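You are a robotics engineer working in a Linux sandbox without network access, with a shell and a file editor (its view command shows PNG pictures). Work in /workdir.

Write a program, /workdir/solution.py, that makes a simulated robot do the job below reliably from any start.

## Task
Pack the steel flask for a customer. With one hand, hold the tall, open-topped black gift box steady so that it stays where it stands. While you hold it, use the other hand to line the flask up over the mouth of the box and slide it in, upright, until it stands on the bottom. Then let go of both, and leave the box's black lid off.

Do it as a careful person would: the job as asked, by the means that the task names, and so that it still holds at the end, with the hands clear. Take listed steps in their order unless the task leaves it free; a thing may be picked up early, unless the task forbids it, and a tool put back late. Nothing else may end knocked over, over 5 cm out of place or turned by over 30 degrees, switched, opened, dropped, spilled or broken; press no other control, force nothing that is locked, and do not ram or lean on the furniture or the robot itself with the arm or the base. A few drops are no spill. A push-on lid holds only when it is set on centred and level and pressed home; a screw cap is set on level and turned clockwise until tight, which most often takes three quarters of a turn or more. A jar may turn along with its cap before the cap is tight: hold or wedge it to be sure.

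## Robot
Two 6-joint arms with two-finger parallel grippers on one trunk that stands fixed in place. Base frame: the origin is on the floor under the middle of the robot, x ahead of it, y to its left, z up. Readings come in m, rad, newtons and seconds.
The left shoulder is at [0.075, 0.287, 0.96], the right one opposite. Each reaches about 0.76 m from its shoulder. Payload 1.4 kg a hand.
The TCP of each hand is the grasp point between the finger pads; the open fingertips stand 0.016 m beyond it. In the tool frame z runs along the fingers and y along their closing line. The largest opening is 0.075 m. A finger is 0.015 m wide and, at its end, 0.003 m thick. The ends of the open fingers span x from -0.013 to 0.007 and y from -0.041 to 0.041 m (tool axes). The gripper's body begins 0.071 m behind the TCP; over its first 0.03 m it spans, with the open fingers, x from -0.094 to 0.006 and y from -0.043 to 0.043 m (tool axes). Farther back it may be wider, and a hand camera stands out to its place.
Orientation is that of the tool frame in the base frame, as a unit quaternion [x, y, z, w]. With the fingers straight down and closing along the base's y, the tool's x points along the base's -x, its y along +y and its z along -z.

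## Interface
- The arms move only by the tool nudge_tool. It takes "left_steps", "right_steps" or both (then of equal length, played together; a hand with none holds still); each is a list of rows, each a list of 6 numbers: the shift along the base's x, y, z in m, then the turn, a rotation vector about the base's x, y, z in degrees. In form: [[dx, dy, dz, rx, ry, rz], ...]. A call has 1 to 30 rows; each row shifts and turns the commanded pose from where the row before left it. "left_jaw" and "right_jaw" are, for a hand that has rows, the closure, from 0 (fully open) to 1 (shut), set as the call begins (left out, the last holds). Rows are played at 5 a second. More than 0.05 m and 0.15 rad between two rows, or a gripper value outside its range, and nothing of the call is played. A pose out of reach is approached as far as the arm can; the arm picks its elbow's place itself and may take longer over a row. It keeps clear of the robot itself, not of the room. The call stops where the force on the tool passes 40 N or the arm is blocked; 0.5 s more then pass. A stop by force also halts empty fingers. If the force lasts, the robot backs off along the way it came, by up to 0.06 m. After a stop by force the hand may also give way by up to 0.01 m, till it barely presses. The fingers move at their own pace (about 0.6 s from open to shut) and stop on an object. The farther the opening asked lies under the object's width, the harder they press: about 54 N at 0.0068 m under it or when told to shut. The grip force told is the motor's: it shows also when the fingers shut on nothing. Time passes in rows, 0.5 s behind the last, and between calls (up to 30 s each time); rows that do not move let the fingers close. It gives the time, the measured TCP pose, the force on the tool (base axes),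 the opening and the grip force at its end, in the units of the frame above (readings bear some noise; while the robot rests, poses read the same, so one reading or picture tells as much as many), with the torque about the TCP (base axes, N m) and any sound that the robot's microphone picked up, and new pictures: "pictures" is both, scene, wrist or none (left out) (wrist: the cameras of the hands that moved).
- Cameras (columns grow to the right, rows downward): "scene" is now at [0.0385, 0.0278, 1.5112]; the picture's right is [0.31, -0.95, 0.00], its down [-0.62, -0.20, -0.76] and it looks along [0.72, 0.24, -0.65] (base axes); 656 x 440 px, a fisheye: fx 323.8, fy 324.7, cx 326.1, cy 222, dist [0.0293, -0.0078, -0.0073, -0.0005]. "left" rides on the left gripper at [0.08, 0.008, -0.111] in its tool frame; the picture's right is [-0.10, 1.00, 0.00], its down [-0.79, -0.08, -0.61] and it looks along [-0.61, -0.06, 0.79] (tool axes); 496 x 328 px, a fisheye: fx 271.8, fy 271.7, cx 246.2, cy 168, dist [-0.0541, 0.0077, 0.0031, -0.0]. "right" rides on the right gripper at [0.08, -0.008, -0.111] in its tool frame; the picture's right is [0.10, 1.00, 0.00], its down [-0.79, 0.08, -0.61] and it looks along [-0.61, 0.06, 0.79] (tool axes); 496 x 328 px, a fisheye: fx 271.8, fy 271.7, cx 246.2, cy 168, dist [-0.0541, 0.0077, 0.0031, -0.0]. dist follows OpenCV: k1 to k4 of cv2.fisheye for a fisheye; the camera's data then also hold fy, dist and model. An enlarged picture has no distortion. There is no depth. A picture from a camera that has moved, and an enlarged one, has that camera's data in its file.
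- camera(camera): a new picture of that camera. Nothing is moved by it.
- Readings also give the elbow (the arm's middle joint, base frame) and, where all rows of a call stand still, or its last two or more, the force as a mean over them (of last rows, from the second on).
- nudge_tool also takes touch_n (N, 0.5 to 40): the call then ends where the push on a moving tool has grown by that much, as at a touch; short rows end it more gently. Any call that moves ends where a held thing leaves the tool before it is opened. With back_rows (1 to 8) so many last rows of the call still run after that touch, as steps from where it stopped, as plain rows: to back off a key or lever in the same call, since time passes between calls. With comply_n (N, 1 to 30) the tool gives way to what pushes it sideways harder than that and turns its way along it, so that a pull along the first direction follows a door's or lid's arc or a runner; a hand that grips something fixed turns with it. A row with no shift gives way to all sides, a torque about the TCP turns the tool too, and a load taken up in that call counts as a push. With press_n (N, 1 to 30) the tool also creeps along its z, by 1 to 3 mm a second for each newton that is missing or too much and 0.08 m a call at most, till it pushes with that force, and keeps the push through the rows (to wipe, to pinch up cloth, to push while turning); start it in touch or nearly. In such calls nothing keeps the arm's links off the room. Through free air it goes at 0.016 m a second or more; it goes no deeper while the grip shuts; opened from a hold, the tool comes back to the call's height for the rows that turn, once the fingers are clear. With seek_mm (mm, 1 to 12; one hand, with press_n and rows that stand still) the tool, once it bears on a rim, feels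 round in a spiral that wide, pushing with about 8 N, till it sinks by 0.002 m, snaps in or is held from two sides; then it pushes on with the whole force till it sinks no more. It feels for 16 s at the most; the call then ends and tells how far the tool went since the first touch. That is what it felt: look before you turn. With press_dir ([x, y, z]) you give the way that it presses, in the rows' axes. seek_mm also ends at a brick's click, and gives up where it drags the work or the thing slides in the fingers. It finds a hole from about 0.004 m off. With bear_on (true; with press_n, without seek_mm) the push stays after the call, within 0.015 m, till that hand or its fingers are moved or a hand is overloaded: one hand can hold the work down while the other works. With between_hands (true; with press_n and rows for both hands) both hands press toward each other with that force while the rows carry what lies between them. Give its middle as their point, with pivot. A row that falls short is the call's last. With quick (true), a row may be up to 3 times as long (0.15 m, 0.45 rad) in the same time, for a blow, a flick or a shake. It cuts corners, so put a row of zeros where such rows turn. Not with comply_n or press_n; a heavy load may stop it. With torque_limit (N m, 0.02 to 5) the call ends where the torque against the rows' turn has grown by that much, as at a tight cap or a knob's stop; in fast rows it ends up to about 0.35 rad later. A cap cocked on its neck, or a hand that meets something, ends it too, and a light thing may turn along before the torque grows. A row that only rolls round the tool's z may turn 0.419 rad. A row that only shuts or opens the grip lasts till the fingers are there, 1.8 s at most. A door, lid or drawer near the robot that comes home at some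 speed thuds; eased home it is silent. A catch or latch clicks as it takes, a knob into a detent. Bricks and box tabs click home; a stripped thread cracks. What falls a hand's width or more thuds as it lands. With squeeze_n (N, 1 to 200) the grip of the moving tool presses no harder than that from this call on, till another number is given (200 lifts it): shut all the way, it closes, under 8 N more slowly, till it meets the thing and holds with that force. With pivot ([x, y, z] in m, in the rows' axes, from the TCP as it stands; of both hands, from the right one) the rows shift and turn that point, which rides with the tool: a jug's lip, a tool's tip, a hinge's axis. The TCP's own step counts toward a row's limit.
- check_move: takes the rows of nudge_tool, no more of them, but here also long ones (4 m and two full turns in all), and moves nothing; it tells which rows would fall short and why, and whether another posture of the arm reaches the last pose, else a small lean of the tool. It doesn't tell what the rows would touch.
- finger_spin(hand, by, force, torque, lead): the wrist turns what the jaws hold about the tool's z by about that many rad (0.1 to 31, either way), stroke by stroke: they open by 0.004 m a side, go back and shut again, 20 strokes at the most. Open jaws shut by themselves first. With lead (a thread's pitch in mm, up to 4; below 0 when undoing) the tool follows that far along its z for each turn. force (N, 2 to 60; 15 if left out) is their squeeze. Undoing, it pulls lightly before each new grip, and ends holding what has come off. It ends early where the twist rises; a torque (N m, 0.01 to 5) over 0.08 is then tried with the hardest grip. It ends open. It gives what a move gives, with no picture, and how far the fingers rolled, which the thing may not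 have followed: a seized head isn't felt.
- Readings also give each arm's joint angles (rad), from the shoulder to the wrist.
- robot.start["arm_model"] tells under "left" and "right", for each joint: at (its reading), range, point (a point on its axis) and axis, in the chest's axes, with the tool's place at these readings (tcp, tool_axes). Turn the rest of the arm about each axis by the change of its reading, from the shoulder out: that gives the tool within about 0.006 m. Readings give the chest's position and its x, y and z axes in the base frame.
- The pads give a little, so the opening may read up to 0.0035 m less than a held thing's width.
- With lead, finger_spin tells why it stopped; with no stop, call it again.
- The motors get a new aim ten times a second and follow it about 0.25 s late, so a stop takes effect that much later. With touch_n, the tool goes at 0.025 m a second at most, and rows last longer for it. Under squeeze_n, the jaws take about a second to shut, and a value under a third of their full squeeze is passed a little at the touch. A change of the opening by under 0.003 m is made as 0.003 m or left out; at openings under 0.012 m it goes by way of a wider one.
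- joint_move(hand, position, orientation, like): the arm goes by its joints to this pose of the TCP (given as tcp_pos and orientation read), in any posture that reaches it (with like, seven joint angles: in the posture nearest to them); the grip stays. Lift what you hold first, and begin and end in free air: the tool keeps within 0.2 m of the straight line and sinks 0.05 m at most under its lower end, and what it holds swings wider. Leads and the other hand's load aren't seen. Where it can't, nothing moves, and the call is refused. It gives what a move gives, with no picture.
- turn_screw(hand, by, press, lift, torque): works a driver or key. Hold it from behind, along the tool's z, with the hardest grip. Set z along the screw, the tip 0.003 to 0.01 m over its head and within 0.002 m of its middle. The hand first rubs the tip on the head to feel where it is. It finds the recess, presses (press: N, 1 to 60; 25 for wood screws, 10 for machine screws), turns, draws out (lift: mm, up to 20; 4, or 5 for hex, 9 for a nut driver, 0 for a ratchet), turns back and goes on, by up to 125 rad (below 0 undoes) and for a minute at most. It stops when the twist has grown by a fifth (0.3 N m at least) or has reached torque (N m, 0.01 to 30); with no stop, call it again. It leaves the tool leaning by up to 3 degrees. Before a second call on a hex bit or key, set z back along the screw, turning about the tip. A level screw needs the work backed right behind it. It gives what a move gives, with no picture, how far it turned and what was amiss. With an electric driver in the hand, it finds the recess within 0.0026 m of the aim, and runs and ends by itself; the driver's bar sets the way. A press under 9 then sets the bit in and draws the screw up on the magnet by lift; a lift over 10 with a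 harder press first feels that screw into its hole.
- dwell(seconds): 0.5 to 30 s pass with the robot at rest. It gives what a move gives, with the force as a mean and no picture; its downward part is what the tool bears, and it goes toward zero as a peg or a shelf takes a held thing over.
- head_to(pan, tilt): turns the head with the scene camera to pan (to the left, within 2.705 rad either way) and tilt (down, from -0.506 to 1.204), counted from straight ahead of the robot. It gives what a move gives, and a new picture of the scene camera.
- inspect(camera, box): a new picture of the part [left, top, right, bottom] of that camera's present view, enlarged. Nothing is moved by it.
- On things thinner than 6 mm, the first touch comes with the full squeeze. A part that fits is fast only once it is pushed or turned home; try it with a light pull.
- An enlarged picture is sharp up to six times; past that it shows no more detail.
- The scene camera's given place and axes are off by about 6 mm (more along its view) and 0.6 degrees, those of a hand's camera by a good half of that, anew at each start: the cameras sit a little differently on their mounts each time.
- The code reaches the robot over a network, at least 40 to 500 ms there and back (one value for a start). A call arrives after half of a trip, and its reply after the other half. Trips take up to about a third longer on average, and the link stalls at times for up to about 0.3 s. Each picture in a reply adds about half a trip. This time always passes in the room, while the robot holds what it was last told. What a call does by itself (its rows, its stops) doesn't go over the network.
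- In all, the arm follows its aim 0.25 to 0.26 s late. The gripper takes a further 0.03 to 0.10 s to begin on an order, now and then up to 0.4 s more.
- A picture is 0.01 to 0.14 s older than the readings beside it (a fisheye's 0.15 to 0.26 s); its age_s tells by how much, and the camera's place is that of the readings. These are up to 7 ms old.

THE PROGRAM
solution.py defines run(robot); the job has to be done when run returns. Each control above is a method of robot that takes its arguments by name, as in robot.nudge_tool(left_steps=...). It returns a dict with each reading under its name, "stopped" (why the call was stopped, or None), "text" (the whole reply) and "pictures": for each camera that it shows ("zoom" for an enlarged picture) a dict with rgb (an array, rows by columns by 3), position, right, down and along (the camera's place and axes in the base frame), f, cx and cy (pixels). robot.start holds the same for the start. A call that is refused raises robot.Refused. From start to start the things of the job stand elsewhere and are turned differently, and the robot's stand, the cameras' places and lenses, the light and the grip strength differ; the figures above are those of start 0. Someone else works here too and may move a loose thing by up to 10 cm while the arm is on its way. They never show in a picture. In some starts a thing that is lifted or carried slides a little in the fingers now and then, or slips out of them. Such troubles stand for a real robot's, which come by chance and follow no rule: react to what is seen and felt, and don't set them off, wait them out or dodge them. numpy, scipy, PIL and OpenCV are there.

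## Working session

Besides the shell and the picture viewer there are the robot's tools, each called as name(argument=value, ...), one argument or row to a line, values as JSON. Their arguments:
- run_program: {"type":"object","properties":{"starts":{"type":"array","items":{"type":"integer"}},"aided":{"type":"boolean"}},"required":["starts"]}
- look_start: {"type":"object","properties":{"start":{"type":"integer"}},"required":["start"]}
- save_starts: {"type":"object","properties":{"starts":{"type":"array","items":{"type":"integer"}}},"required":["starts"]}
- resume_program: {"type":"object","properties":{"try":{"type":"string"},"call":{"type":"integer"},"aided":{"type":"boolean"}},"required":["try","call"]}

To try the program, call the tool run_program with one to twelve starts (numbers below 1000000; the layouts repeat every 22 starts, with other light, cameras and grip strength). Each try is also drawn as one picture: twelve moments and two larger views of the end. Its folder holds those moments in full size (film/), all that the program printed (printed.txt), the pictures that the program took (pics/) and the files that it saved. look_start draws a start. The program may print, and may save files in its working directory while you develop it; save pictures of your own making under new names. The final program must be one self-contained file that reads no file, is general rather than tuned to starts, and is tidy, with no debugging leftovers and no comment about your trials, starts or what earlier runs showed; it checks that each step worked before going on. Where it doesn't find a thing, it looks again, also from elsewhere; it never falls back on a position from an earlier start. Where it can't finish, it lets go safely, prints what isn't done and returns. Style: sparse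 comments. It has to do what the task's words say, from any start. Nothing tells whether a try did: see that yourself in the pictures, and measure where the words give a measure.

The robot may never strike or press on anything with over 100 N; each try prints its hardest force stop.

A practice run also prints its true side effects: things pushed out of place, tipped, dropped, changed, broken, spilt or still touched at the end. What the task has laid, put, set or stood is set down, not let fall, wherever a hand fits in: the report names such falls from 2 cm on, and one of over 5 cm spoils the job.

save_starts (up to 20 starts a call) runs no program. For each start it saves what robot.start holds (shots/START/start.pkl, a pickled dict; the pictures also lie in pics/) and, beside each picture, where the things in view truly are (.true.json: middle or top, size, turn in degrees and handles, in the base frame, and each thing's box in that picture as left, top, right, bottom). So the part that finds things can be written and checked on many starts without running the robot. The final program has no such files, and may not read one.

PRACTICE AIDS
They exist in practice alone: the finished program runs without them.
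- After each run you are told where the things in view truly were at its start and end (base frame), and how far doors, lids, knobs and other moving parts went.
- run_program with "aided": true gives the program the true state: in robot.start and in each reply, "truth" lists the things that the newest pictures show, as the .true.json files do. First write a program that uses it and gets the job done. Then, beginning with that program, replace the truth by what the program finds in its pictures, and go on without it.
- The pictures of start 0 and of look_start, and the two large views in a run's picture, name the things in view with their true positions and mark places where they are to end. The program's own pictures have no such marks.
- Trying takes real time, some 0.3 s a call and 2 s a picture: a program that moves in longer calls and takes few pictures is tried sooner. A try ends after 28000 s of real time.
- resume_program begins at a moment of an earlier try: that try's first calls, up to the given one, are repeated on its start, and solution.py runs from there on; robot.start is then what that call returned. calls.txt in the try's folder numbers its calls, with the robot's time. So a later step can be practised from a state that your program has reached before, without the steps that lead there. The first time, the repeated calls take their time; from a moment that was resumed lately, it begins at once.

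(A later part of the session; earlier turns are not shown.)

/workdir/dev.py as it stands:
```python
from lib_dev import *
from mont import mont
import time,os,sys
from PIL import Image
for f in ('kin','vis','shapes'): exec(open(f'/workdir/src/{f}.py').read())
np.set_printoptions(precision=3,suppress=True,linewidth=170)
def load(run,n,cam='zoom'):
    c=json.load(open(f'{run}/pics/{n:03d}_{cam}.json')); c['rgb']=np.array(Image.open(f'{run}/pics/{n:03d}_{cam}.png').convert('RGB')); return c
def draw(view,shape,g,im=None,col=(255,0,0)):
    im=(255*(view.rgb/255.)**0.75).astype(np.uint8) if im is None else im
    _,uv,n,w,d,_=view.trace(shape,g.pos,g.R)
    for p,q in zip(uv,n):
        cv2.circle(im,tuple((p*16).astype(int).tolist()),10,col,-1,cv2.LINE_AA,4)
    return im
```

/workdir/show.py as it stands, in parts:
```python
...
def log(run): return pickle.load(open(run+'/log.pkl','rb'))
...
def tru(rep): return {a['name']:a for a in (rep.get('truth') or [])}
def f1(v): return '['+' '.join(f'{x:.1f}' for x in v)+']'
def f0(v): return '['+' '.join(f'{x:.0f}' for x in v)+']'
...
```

run_program(
  starts=[117,122],
  aided=true,
)

```text
start 117: the program ran to its end; ended at 174 s after 92 calls; force stops 0; side effects: none; picture: runs/013_start117/film.png
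truly, at the start (base frame, m): tall gift box middle [0.501, -0.045, 0.88], turned -178.0 degrees; steel flask middle [0.574, 0.059, 0.885], turned 142.0 degrees; black box lid middle [0.493, -0.286, 0.813], turned -97.0 degrees; ink pad lid middle [0.632, -0.077, 0.807], turned to -0.0 degrees (shut 0.0, open 120.0); ink pad middle [0.635, -0.077, 0.798], turned -97.0 degrees; souvenir stamp middle [0.643, 0.033, 0.831], turned -87.0 degrees; writing board middle [0.668, 0.151, 0.793], turned -101.0 degrees; pen box middle [0.543, 0.469, 0.809], turned -97.0 degrees
truly, at the end (base frame, m): tall gift box middle [0.502, -0.045, 0.88], turned -178.0 degrees; steel flask middle [0.509, -0.046, 0.887], turned 109.0 degrees; glass pen middle [0.543, 0.469, 0.821], turned -97.0 degrees; pen box middle [0.543, 0.469, 0.809], turned -97.0 degrees; glass pen middle [0.552, 0.514, 0.821], turned -97.0 degrees; pen box lid middle [0.543, 0.469, 0.802], turned -97.0 degrees; pen box middle [0.55, 0.514, 0.809], turned -97.0 degrees; pen box lid middle [0.55, 0.514, 0.802], turned -97.0 degrees; glass pen middle [0.557, 0.558, 0.821], turned -97.0 degrees; black box lid middle [0.493, -0.286, 0.813], turned -97.0 degrees; ink bottle cap middle [0.732, 0.47, 0.938], turned -87.0 degrees; pen box middle [0.559, 0.558, 0.809], turned -97.0 degrees; price card middle [0.739, 0.564, 0.994], turned -100.0 degrees; nib guard middle [0.625, 0.505, 0.824], turned -97.0 degrees; pen box lid middle [0.559, 0.558, 0.802], turned -97.0 degrees; ink bottle cap middle [0.73, 0.532, 0.938], turned -69.0 degrees
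truly, parts that move: ink pad lid turns from 0 (shut) to 120 (open) degrees: -0 at the start, -0 to -0 on the way, -0 at the end; parcel scale tare button slides from 0 (shut) to 2 (open) mm: -0 at the start, -0 to -0 on the way, -0 at the end; bath timer dial turns from 0 (shut) to 180 (open) degrees: 0 at the start, 0 to 0 on the way, 0 at the end; printer power switch slides from 0 (shut) to 10 (open) mm: 0 at the start, 0 to 0 on the way, 0 at the end; bath start key slides from 0 (shut) to 3 (open) mm: -0 at the start, -0 to -0 on the way, -0 at the end; bath lid turns from 0 (shut) to 105 (open) degrees: -0 at the start, -0 to -0 on the way, -0 at the end; print key slides from 0 (shut) to 3 (open) mm: -0 at the start, -0 to -0 on the way, -0 at the end
The flask stands in the box.

start 122: the program ran to its end; ended at 563 s after 321 calls; force stops 0; side effects: none; picture: runs/013_start122/film.png
truly, at the start (base frame, m): tall gift box middle [0.411, -0.296, 0.893], turned 177.0 degrees; steel flask middle [0.528, 0.136, 0.898], turned -83.0 degrees; tall gift box inside top [0.411, -0.296, 0.807], turned 177.0 degrees; black box lid middle [0.539, -0.341, 0.826], turned -95.0 degrees
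truly, at the end (base frame, m): tall gift box middle [0.411, -0.29, 0.893], turned 180.0 degrees; steel flask middle [0.42, -0.287, 0.9], turned -158.0 degrees; black box lid middle [0.539, -0.341, 0.826], turned -95.0 degrees; parcel scale tare button middle [0.603, -0.517, 0.824], slid to -0.0 (shut 0.0, open 0.002); glass pen middle [0.562, 0.416, 0.834], turned -95.0 degrees; glass pen middle [0.57, 0.46, 0.834], turned -95.0 degrees; pen box middle [0.562, 0.416, 0.822], turned -95.0 degrees; pen box middle [0.568, 0.461, 0.822], turned -95.0 degrees; glass pen middle [0.573, 0.505, 0.834], turned -95.0 degrees; pen box lid middle [0.562, 0.416, 0.815], turned -95.0 degrees; pen box lid middle [0.568, 0.461, 0.815], turned -95.0 degrees; pen box middle [0.575, 0.505, 0.822], turned -95.0 degrees; glass pen middle [0.571, 0.553, 0.834], turned -95.0 degrees; price card middle [0.754, 0.517, 1.007], turned -98.0 degrees; pen box lid middle [0.575, 0.505, 0.815], turned -95.0 degrees; pen box middle [0.573, 0.553, 0.822], turned -95.0 degrees
truly, parts that move: parcel scale tare button slides from 0 (shut) to 2 (open) mm: -0 at the start, -0 to -0 on the way, -0 at the end; ink pad lid turns from 0 (shut) to 120 (open) degrees: -0 at the start, -0 to -0 on the way, -0 at the end; bath start key slides from 0 (shut) to 3 (open) mm: -0 at the start, -0 to -0 on the way, -0 at the end; printer power switch slides from 0 (shut) to 10 (open) mm: 0 at the start, 0 to 0 on the way, 0 at the end; bath timer dial turns from 0 (shut) to 180 (open) degrees: 0 at the start, 0 to 0 on the way, 0 at the end; print key slides from 0 (shut) to 3 (open) mm: -0 at the start, -0 to -0 on the way, -0 at the end; bath lid turns from 0 (shut) to 105 (open) degrees: -0 at the start,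 -0 to -0 on the way, -0 at the end
Trouble: stopped in row 7 (left hand): the held thing left the tool; the commanded pose is now the measured one
Trouble: the left arm fell short
Trouble: the left arm fell short
Trouble: stopped in row 17 (left hand): the held thing left the tool; the commanded pose is now the measured one
Trouble: stopped in row 21 (right hand): the held thing left the tool; the commanded pose is now the measured one
Trouble: stopped in row 6 (left hand): the held thing left the tool; the commanded pose is now the measured one
The flask stands in the box.
```

```bash
cd /workdir && cat > t21.py <<'EOF'
from show import *
run=sorted(glob.glob(f'/workdir/runs/*{sys.argv[1]}'))[-1]; L=log(run); last=None; lastw=None
lo,hi=[int(a) for a in sys.argv[2:4]] or (0,9999)
for i,(n,k,r) in enumerate(L):
    if not lo<=i<=hi: continue
    if n=='nudge_tool':
        h='left' if 'left_steps' in k else 'right'; w=[w for w in k['where'] if w not in('follow','_f','go','call')]
        if 'approach' in w or 'park' in w or 'free' in w and 'put_back' not in w: 
            if not r['stopped'] and 'out of reach' not in r['text']: continue
        print(i,f"{r['t']:.0f}s",h[0].upper(),w[-1],len(k[h+'_steps']),f0(np.array(r[h+'_tcp_pos'])*1000),f"w{r[h+'_width']*1000:.1f}",(r['stopped'] or '')[:60],'SHORT' if 'out of reach' in r['text'] else '')
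    if r and 'steel flask' in tru(r):
        f=tru(r)['steel flask']; c=np.array(f['centre'])
        if last is None or np.abs(c-last).max()>0.003: print(i,'    T flask',f0(c*1000),f['tilt']); last=c
    if n in('job','shift','packing','hold','trouble','held','blocked'): print(i,'  ',n,*[f'{a}={f1(b) if isinstance(b,np.ndarray) else round(b,2) if isinstance(b,float) else str(b)[:50]}' for a,b in k.items()])
EOF
python3 t21.py 013_start122 | cut -c1-130
```

```text
0     T flask [528 136 898] 0
16    job cost=6.85 arm=left
17    hold skew=7.0 pitch=24.0 depth=0.03
40 46s R grip 9 [375 -295 968] w65.6  
46    packing cost=5.8 bearing=-59.61 yaw=-15.0 pitch=-5.0 lean=0.0 swing=-30.0
85 75s L grip 9 [541 128 975] w46.1  
89 78s L take_weight 7 [543 128 1005] w0.0 stopped in row 7 (left hand): the held thing left the tool;  
89     T flask [535 135 898] 0
90    trouble what=Trouble text=('stopped in row 7 (left hand): the held thing lef
114    job cost=6.58 arm=left
115    hold skew=7.0 pitch=24.0 depth=0.03
134 123s R grip 9 [378 -295 970] w65.8  
140    packing cost=5.78 bearing=-59.62 yaw=-15.0 pitch=-5.0 lean=0.0 swing=-30.0
173 149s L grip 9 [547 128 973] w46.2  
177 151s L take_weight 7 [546 127 996] w46.2  
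177     T flask [534 133 920] 1
181    held top=[-17.8 0.1 4.1] axis=[0.1 4.0] same=0.69 new=0.69
182 158s L carry 30 [490 -122 1179] w46.1  
182     T flask [483 -115 1096] 1
183 161s L carry 11 [466 -220 1178] w45.7  
183     T flask [464 -212 1085] 2
187    held top=[-6.4 -0.3 4.0] axis=[0.1 3.1] same=0.34 new=0.59
193 165s L carry 11 [425 -303 1182] w45.7  SHORT
193     T flask [422 -295 1087] 1
195     T flask [422 -295 1076] 2
197    held top=[-6.4 -0.3 4.0] axis=[0.1 3.1] same=0.59 new=0.65
198     T flask [422 -295 1072] 1
206 167s L line_up 2 [421 -308 1183] w45.7  
206     T flask [419 -303 1078] 0
208 168s L line_up 2 [422 -310 1178] w45.7  
208     T flask [422 -307 1078] 1
212    held top=[-0.0 -0.6 4.3] axis=[0.6 1.5] same=0.32 new=0.47
221 171s L line_up 2 [423 -310 1168] w45.7  
221     T flask [419 -304 1074] 0
225    held top=[-0.0 -0.6 4.3] axis=[0.6 1.5] same=0.47 new=0.48
234 173s L enter 3 [423 -307 1176] w45.7  
236 175s L enter 4 [422 -306 1175] w45.7  
240    held top=[-0.0 -0.6 4.3] axis=[0.6 1.5] same=0.45 new=0.46
249    blocked foot=[8.5 -8.9 1.1]
250 178s L enter 7 [419 -304 1190] w45.7  SHORT
250     T flask [415 -300 1090] 0
251    trouble what=Trouble text=('the left arm fell short',)
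253 178s L put_back 4 [420 -304 1184] w45.7  SHORT
253     T flask [415 -300 1083] 1
254    trouble what=Trouble text=('the left arm fell short',)
260 180s L put_back 4 [418 -301 1193] w45.7  SHORT
260     T flask [414 -298 1089] 1
262 184s L put_back 30 [487 -146 1200] w0.0 stopped in row 17 (left hand): the held thing left the tool; 
262     T flask [597 -85 840] 84
263    trouble what=Trouble text=('stopped in row 17 (left hand): the held thing le
293    job cost=inf arm=left
295    shift cost=8.64 arm=right grip=[-6.0 0.0 -100.0] place=[371.8 34.9 826.5] axis=[-0.6 0.8 0.0]
323 249s R grip 9 [597 -76 853] w49.0  
327 251s R take_weight 7 [591 -80 874] w49.0  
327     T flask [592 -88 860] 84
331    held top=[-85.4 0.6 47.1] axis=[-0.0 24.6] same=0.38 new=0.41
332 258s R travel 30 [514 -78 1038] w48.6  
332     T flask [512 -85 1024] 88
333 265s R travel 30 [454 -30 1019] w48.6  
333     T flask [452 -42 1008] 92
334 268s R travel 11 [430 -45 896] w48.6  
334     T flask [427 -55 891] 91
338 270s R settle 5 [432 -24 856] w48.6  
338     T flask [431 -38 851] 90
340 273s R set_down 10 [429 -24 835] w48.6  
340     T flask [427 -39 830] 91
342 275s R open 5 [430 -23 831] w54.6  
351     T flask [424 -42 830] 91
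368    job cost=inf arm=left
370    shift cost=3.3 arm=right grip=[-6.0 0.0 -65.0] place=[528.0 -4.0 986.4] axis=[0.0 0.0 1.0]
394 343s R grip 9 [404 -2 835] w47.6  
398 346s R take_weight 7 [402 -5 868] w47.4  
398     T flask [421 -45 859] 88
402    held top=[-65.9 1.5 -16.4] axis=[0.3 -16.0] same=0.55 new=0.66
403 353s R travel 30 [437 -9 1070] w47.4  
403     T flask [447 -45 1034] 55
404 360s R travel 30 [504 -9 1124] w47.4  
404     T flask [511 -14 1070] 7
405 365s R travel 23 [522 -5 1024] w0.0 stopped in row 21 (right hand): the held thing left the tool 
405     T flask [524 4 899] 2
406    trouble what=Trouble text=('stopped in row 21 (right hand): the held thing l
423    job cost=5.45 arm=left
424    hold skew=7.0 pitch=24.0 depth=0.03
449 401s R grip 9 [377 -294 970] w65.8  
455    packing cost=4.38 bearing=-59.56 yaw=-15.0 pitch=-5.0 lean=0.0 swing=-30.0
482 424s L grip 9 [535 -7 975] w45.7  
486 426s L take_weight 7 [534 -7 991] w45.7  
486     T flask [522 3 913] 1
490    held top=[-11.4 -0.4 -4.6] axis=[0.3 4.7] same=0.68 new=0.69
491 428s L carry 30 [536 -9 1067] w0.0 stopped in row 6 (left hand): the held thing left the tool;  
491     T flask [522 3 898] 0
492    trouble what=Trouble text=('stopped in row 6 (left hand): the held thing lef
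516    job cost=5.37 arm=left
517    hold skew=7.0 pitch=24.0 depth=0.03
544 475s R grip 9 [378 -295 972] w65.8  
550    packing cost=4.69 bearing=-59.58 yaw=-15.0 pitch=-5.0 lean=0.0 swing=-30.0
581 500s L grip 9 [534 -4 976] w45.7  
585 502s L take_weight 7 [532 -4 990] w45.7  
585     T flask [520 5 910] 2
589    held top=[-11.1 -0.1 -3.4] axis=[0.8 4.6] same=0.64 new=0.66
590 509s L carry 30 [465 -220 1178] w45.7  
590     T flask [460 -212 1096] 1
591 510s L carry 1 [466 -220 1179] w45.7  
595    held top=[-12.9 0.4 -2.0] axis=[1.1 3.5] same=0.42 new=0.72
601 514s L carry 11 [422 -306 1179] w45.7  
601     T flask [417 -296 1095] 0
605    held top=[-14.2 0.3 -1.2] axis=[1.4 2.8] same=0.56 new=0.64
614 516s L line_up 2 [419 -311 1161] w45.7  
614     T flask [413 -299 1077] 2
616 517s L line_up 2 [418 -310 1152] w45.7  
616     T flask [412 -298 1067] 2
620    held top=[-14.2 0.3 -1.2] axis=[1.4 2.8] same=0.65 new=0.66
629 520s L enter 4 [418 -306 1147] w45.7  
629     T flask [411 -297 1062] 1
631 521s L enter 4 [418 -306 1136] w45.7  
631     T flask [411 -297 1051] 1
635    held top=[-14.2 0.3 -1.2] axis=[1.4 2.8] same=0.67 new=0.67
644 524s L sink_to 6 [417 -302 1127] w45.7  
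644     T flask [410 -294 1042] 1
648    held top=[-14.2 0.3 -1.2] axis=[1.4 2.8] same=0.64 new=0.67
657 529s L sink_to 13 [420 -304 1077] w45.7  
657     T flask [412 -292 992] 1
661    held top=[-16.6 0.2 0.3] axis=[2.1 1.4] same=0.48 new=0.6
662 532s L sink_to 10 [422 -305 1041] w45.7  
662     T flask [419 -290 956] 1
667 534s L sink_to 7 [424 -306 1002] w45.7  
667     T flask [422 -288 917] 2
672 536s L sink_to 3 [421 -304 998] w45.7  
672     T flask [420 -286 912] 2
678 537s L sink_to 2 [421 -304 998] w45.7  
684 540s L open 5 [421 -303 999] w51.9  
684     T flask [421 -287 900] 0
686 541s L pack 4 [421 -303 1022] w51.9  
```

```bash
cd /workdir
python3 show.py 013_start122 mstn 184 251 | cut -c1-120; sed -n 55,72p runs/013_start117/calls.txt | paste - - -
```

```text
184 161s L carry [466 -220 1178] lag [0 3 -16] F [-4 6 -4] w45.7  
186    left flask d [0.6 -0.3 -11.4] [-0.7 -0.4 -0.1] s0.59
187    held top=[-6.4 -0.3 4.0] axis=[0.1 3.1] same=0.338 new=0.593
188    TRUE box [412 -296 893] 177.0 0 flask rel [-47.5 -86.6 11.0] 2
189    scene box d [-0.1 0.4 -0.0] [-0.2 0.0 0.1] s0.71
190    scene flask d [-2.4 4.3 -4.2] [0.9 0.1 0.0] s0.68
191    scene flask d [-4.5 5.5 -2.9] [0.7 -0.2 0.0] s0.68
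192    rel by=scene foot=[48.9 89.7 16.2] tilt=[-2.1 -1.0]
194 165s L carry [425 -303 1182] lag [6 5 -18] F [6 -6 -0] w45.7  SHORT
196    left flask d [0.0 0.8 -1.1] [0.6 0.4 0.0] s0.65
197    held top=[-6.4 -0.3 4.0] axis=[0.1 3.1] same=0.594 new=0.651
198    TRUE box [412 -296 893] 177.0 0 flask rel [-9.9 -1.5 -2.0] 1
199    scene box d [0.4 0.3 0.0] [-0.1 0.1 0.1] s0.67
200    scene flask d [-3.3 3.0 -6.0] [0.9 0.9 0.0] s0.58
201    rel by=scene foot=[1.6 9.1 14.0] tilt=[-0.2 -1.4]
203    right box d [-0.1 -0.1 0.2] [-0.0 0.0 0.1] s0.85
204    right flask d [1.6 -1.5 -1.6] [-0.0 -0.0 0.0] s0.37
205    rel by=side foot=[1.6 9.1 14.0] tilt=[-0.2 -1.4]
207 167s L line_up [421 -308 1183] lag [-2 1 -11] F [-3 5 -3] w45.7  
209 168s L line_up [422 -310 1178] lag [-3 0 -12] F [-1 2 -0] w45.7  
211    left flask d [0.2 -0.7 -6.3] [-1.8 0.1 -0.1] s0.47
212    held top=[-0.0 -0.6 4.3] axis=[0.6 1.5] same=0.318 new=0.475
213    TRUE box [412 -296 893] 178.0 0 flask rel [-10.4 10.6 4.0] 1
214    scene box d [0.3 0.3 0.0] [-0.1 0.1 0.1] s0.68
215    scene flask d [0.6 -0.2 -1.8] [0.5 -0.8 0.0] s0.51
216    rel by=scene foot=[2.7 -5.2 1.2] tilt=[-0.9 0.6]
218    right box d [-0.1 -0.2 0.1] [-0.0 0.0 -0.0] s0.84
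219    right flask d [1.0 -1.0 -1.1] [-0.0 -0.1 0.0] s0.33
220    rel by=side foot=[2.7 -5.2 1.2] tilt=[-0.9 0.6]
222 171s L line_up [423 -310 1168] lag [-1 -3 -26] F [4 -4 -2] w45.7  
224    left flask d [-0.0 0.5 -0.2] [-0.4 0.0 -0.0] s0.48
225    held top=[-0.0 -0.6 4.3] axis=[0.6 1.5] same=0.472 new=0.481
226    TRUE box [412 -296 893] 177.0 0 flask rel [-8.5 8.6 0.0] 0
227    scene box d [0.4 0.3 -0.0] [-0.1 0.0 0.1] s0.68
228    scene flask d [0.7 -0.9 0.2] [0.1 0.4 0.0] s0.47
229    rel by=scene foot=[-1.2 -1.3 -7.9] tilt=[0.7 -0.7]
231    right box d [-0.2 -0.2 0.0] [-0.0 0.0 0.1] s0.84
232    right flask d [1.8 -1.8 -2.0] [-0.0 -0.1 -0.0] s0.34
233    rel by=side foot=[-1.2 -1.3 -7.9] tilt=[0.7 -0.7]
235 173s L enter [423 -307 1176] lag [-3 -2 -13] F [-2 1 -3] w45.7  
237 175s L enter [422 -306 1175] lag [-4 -0 -3] F [1 -1 1] w45.7  
239    left flask d [-0.2 0.5 -0.2] [-0.2 -0.1 -0.0] s0.46
240    held top=[-0.0 -0.6 4.3] axis=[0.6 1.5] same=0.452 new=0.458
241    TRUE box [412 -296 893] 178.0 0 flask rel [-6.2 6.8 0.0] 2
242    scene box d [0.3 0.0 0.0] [-0.0 0.0 0.1] s0.67
243    scene flask d [0.6 -2.4 5.2] [0.5 -0.4 0.0] s0.55
244    rel by=scene foot=[6.0 -6.8 3.5] tilt=[-1.6 1.4]
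246    right box d [-0.1 -0.3 -0.0] [-0.0 0.0 0.0] s0.84
247    right flask d [2.1 -2.1 -2.1] [-0.1 -0.1 0.0] s0.69
248    rel by=side foot=[8.5 -8.9 1.1] tilt=[-1.7 1.5]
249    blocked foot=[8.5 -8.9 1.1]
251    trouble what=Trouble text=('the left arm fell short',)
55 109.1 s nudge_tool	56 110.5 s nudge_tool	57 110.9 s inspect
58 111.6 s inspect	59 112.5 s inspect	60 114.1 s nudge_tool
61 115.5 s nudge_tool	62 116.0 s inspect	63 116.7 s inspect
64 117.5 s inspect	65 120.2 s nudge_tool	66 120.7 s inspect
67 121.4 s inspect	68 122.2 s inspect	69 124.7 s nudge_tool
70 125.2 s inspect	71 126.0 s inspect	72 126.9 s inspect
```

```bash
cd /workdir && wc -l src/*.py && cat src/arm.py
```

```text
  199 src/arm.py
   27 src/exp1.py
   17 src/exp2.py
   43 src/exp_base.py
  486 src/job.py
  117 src/kin.py
  230 src/plan.py
   48 src/rec.py
  129 src/shapes.py
  251 src/vis.py
 1547 total


class Trouble(Exception):
    """A step didn't work out."""


class Rig:
    def __init__(self, robot):
        self.robot, self.state = robot, dict(robot.start)
        self.head = Camera(robot.start["pictures"]["scene"])
        self.left, self.right = Arm(self, "left"), Arm(self, "right")

    def call(self, name, **args):
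        try:
            reply = getattr(self.robot, name)(**args)
        except self.robot.Refused as why:
            raise Trouble(f"{name} was refused: {why}")
        self.state.update(reply)
        return reply

    def turn_head(self, pan, tilt):
        self.head = Camera(self.call("head_to", pan=pan, tilt=tilt)["pictures"]["scene"])

    def zoom(self, camera, box):
        return View(self.call("inspect", camera=camera, box=box)["pictures"]["zoom"])

    def look(self, points):
        """An enlarged scene picture of the points, with the arms masked."""
        view = self.zoom("scene", self.head.frame(points))
        ring = arc(0.006, 0, 0, np.pi)[:, :3] / 0.006
        for arm in (self.left, self.right):
            view.hide([b[:3] + b[3] * ring @ between(UP, unit(b[:3] - view.origin)).T for b in arm.balls()])
        return view


class Arm:
    def __init__(self, rig, side):
        self.rig, self.side = rig, side
        self.mirror = 1 if side == "right" else -1
        self.chain = Chain(rig.state, side)
        self.aim = self.pose
        self.error = Pose(np.zeros(3))
        self.camera = Camera(rig.state["pictures"][side])
        self.mount = self.pose.inverse() * self.camera.pose
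        self.calibrated = False
        self.held = None

    def reading(self, name):
        return self.rig.state[f"{self.side}_{name}"]

    @property
    def pose(self):
        return Pose(self.reading("tcp_pos"), Rot.from_quat(self.reading("orientation")).as_matrix())

    @property
    def to_scene(self):
        """Takes a pose as this arm reads it to that pose as the scene camera sees it."""
        return self.pose * self.error * self.pose.inverse()

    def register(self, read, seen):
        self.error = self.pose.inverse() * seen * read.inverse() * self.pose

    @property
    def joints(self):
        return np.array(self.reading("joint angles"))[JOINTS]

    @property
    def width(self):
        return self.reading("width")

    @property
    def other(self):
        return self.rig.left if self is self.rig.right else self.rig.right

    def bearing(self, pos):
        return yaw_of(pos - self.chain.points[0])

    def reach(self, pose):
        """Joint angles for the pose with the elbow up, or None."""
        bearing = self.bearing(pose.pos - 0.17 * pose.R[:, 2] + 0.1 * heading(self.bearing(pose.pos)))
        return self.chain.solve(pose, np.array([self.mirror * bearing, 0.2, 1.8, 0, np.pi / 2, 0]))

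    def balls(self, q=None, opening=None):
        """Balls (x, y, z, radius) that cover the arm: 8 for the fingers, then the rest of the hand, and 10 for the links."""
        pos, R, points, _ = self.chain.forward(self.joints if q is None else q)
        w = (self.width if opening is None else opening) * 500
        pair = [(0, w - 2, 7, 8), (-6, w - 5, -14, 14), (1, w + 4, -38, 12), (-26, w, -42, 17),
                (-18, 22, -86, 26), (-62, 22, -86, 27), (-83, 34, -82, 16)] + [(x, w + 13, -63, 11) for x in range(6, -85, -18)]
        hand = np.array([(x, side * y, z, r) for x, y, z, r in pair for side in (1, -1)]
                        + [(-44, 0, -122, 36), (-44, 0, -166, 38), (-88, 0, -166, 40),
                           (20, 0, -105, 12), (50, 0, -108, 12), (80, -8 * self.mirror, -113, 21)]) / 1000
        links = [(*(points[i] + s * (points[i + 1] - points[i])), 0.046) for i in (1, 2) for s in (0.2, 0.4, 0.6, 0.8, 1.0)]
        return np.vstack([np.column_stack([(Pose(pos, R) * self.error).at(hand[:, :3]), hand[:, 3]]), links])

    def follow(self, poses, rest=1, jaw=None, **options):
        """Plays the poses as rows."""
        poses = list(poses) + [poses[-1]] * rest
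        if jaw is not None:
            options[f"{self.side}_jaw"] = jaw
        for k in range(0, len(poses), 30):
            part = poses[k:k + 30]
            rows = [np.r_[b.pos - a.pos, turn_vec(b.R @ a.R.T) / DEG].tolist() for a, b in zip([self.aim] + part, part)]
            sag = np.clip(self.aim.pos[2] - self.pose.pos[2], 0, 0.02)
            reply = self.rig.call("nudge_tool", **{f"{self.side}_steps": rows}, **options)
            if reply["stopped"]:
                self.aim = self.pose
                raise Trouble(reply["stopped"])
            if "out of reach" in reply["text"]:
                self.aim = self.pose.shifted(UP * sag)
                if np.linalg.norm(poses[-1].pos - self.aim.pos) > 0.025:
                    raise Trouble(f"the {self.side} arm fell short")
                return
            self.aim = part[-1]

    def line(self, goals, step):
        """Rows through the goals, easing in and out."""
        poses, last = [], self.aim
        for goal in goals:
            size = max(np.linalg.norm(goal.pos - last.pos) / step, np.linalg.norm(turn_vec(goal.R @ last.R.T)) / 0.09)
            n = int(size) + 1
            poses += [last.toward(goal, 0.5 - 0.5 * np.cos(np.pi * k / n)) for k in range(1, n + 1)]
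            last = goal
        return poses

    def go(self, *goals, step=0.028, **options):
        self.follow(self.line(goals, step), **options)

    def raised(self, q, floor):
        """The joint angles that have the hand and its load straight over their place at q, and above floor."""
        for _ in range(30):
            pose, balls = self.chain.pose(q), self.balls(q)[:-10]
            if self.held:
                balls = np.vstack([balls, flask_balls(pose * self.held)])
            missing = floor - lowest(balls)
            if missing < 0.001:
                break
            q = self.chain.step(pose.shifted(UP * min(missing, 0.02)), q, 0.003)[0]
        return q

    def travel(self, goal, floor):
        """Takes the hand up, across above floor and down to the goal, by its joints."""
        def climb(q):
            return [q] + [self.raised(q, floor - below) for below in (0.2, 0.15, 0.1, 0.05)]

        begin, end = self.chain.solve(self.aim, self.joints), self.reach(goal)
        begin = self.joints if begin is None else begin
        if end is None:
            raise Trouble(f"a place is out of the {self.side} arm's reach")
        n = int(np.linalg.norm(end - begin) / 0.1) + 2
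        across = [self.raised(begin + (0.5 - 0.5 * np.cos(a)) * (end - begin), floor) for a in np.linspace(0, np.pi, n)]
        path, pace = climb(begin) + across + climb(end)[::-1], 0.04 if self.held else 0.08
        path = [q for a, b in zip(path, path[1:]) for q in np.linspace(a, b, int(np.ceil(np.abs(b - a).max() / pace)) + 1)[1:]]
        self.go(*map(self.chain.pose, path), goal, step=0.045)

    def take_weight(self):
        """Lifts the flask off the counter, with the aim ahead of the arm's sag so that it isn't tilted or dragged."""
        R = turn(-0.055 * heading(self.bearing(self.aim.pos) + np.pi / 2)) @ self.aim.R
        self.go(Pose(self.aim.pos + UP * 0.02, R), Pose(self.aim.pos + UP * 0.045, R), step=0.01)

    def corrected(self, goal, gain=1.0):
        """The aim that brings the tool to goal, given how it trails its aim now."""
        now = self.pose
        goal = now.toward(goal, gain)
        lag = self.aim.pos - now.pos
        twist = turn_vec(self.aim.R @ now.R.T)
        return Pose(goal.pos + np.clip(lag, -0.04, 0.04), turn(np.clip(twist, -0.15, 0.15)) @ goal.R)

    def settle(self, goal, within):
        for k in range(6):
            self.go(self.corrected(goal, 0.7 if k else 1), step=0.013)
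            if np.linalg.norm((goal.pos - self.pose.pos) @ goal.R / within) < 1:
                return

    def grip(self, squeeze):
        self.follow([self.aim], rest=8, jaw=1.0, squeeze_n=squeeze)

    def open(self, width=OPEN):
        self.follow([self.aim], rest=4, jaw=1 - width / OPEN)

    def look(self, points):
        """An enlarged picture from the hand's camera, with the hand masked."""
        self.camera.pose = self.pose * self.mount
        view = self.rig.zoom(self.side, self.camera.frame(points))
        view.pose = self.camera.pose
        return view.hide([self.pose.at(s) for s in hand_solids(self.width)])

    def calibrate(self):
        """Finds where the camera truly sits from the outline of the open fingers."""
        view = View(self.rig.call("camera", camera=self.side)["pictures"][self.side])
        view.pose = self.mount
        rows = open_hand_outline(view.origin, self.mirror)
        rows[:, :3] -= view.origin
        prior = Guess(view.origin, np.eye(3), 0.004, 0.004)
        shifts = np.vstack([np.zeros(3), 0.005 * np.eye(3), -0.005 * np.eye(3)])
        best = max((fit(view, lambda eye: rows, prior, prior.shifted(d), (6, 3, 1.5, 1)) for d in shifts), key=lambda g: g.support)
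        if best.support < 0.35:
            raise Trouble(f"the {self.side} camera doesn't show its fingers")
        self.mount = (best * Pose(-view.origin)).inverse() * self.mount
        self.calibrated = True
```

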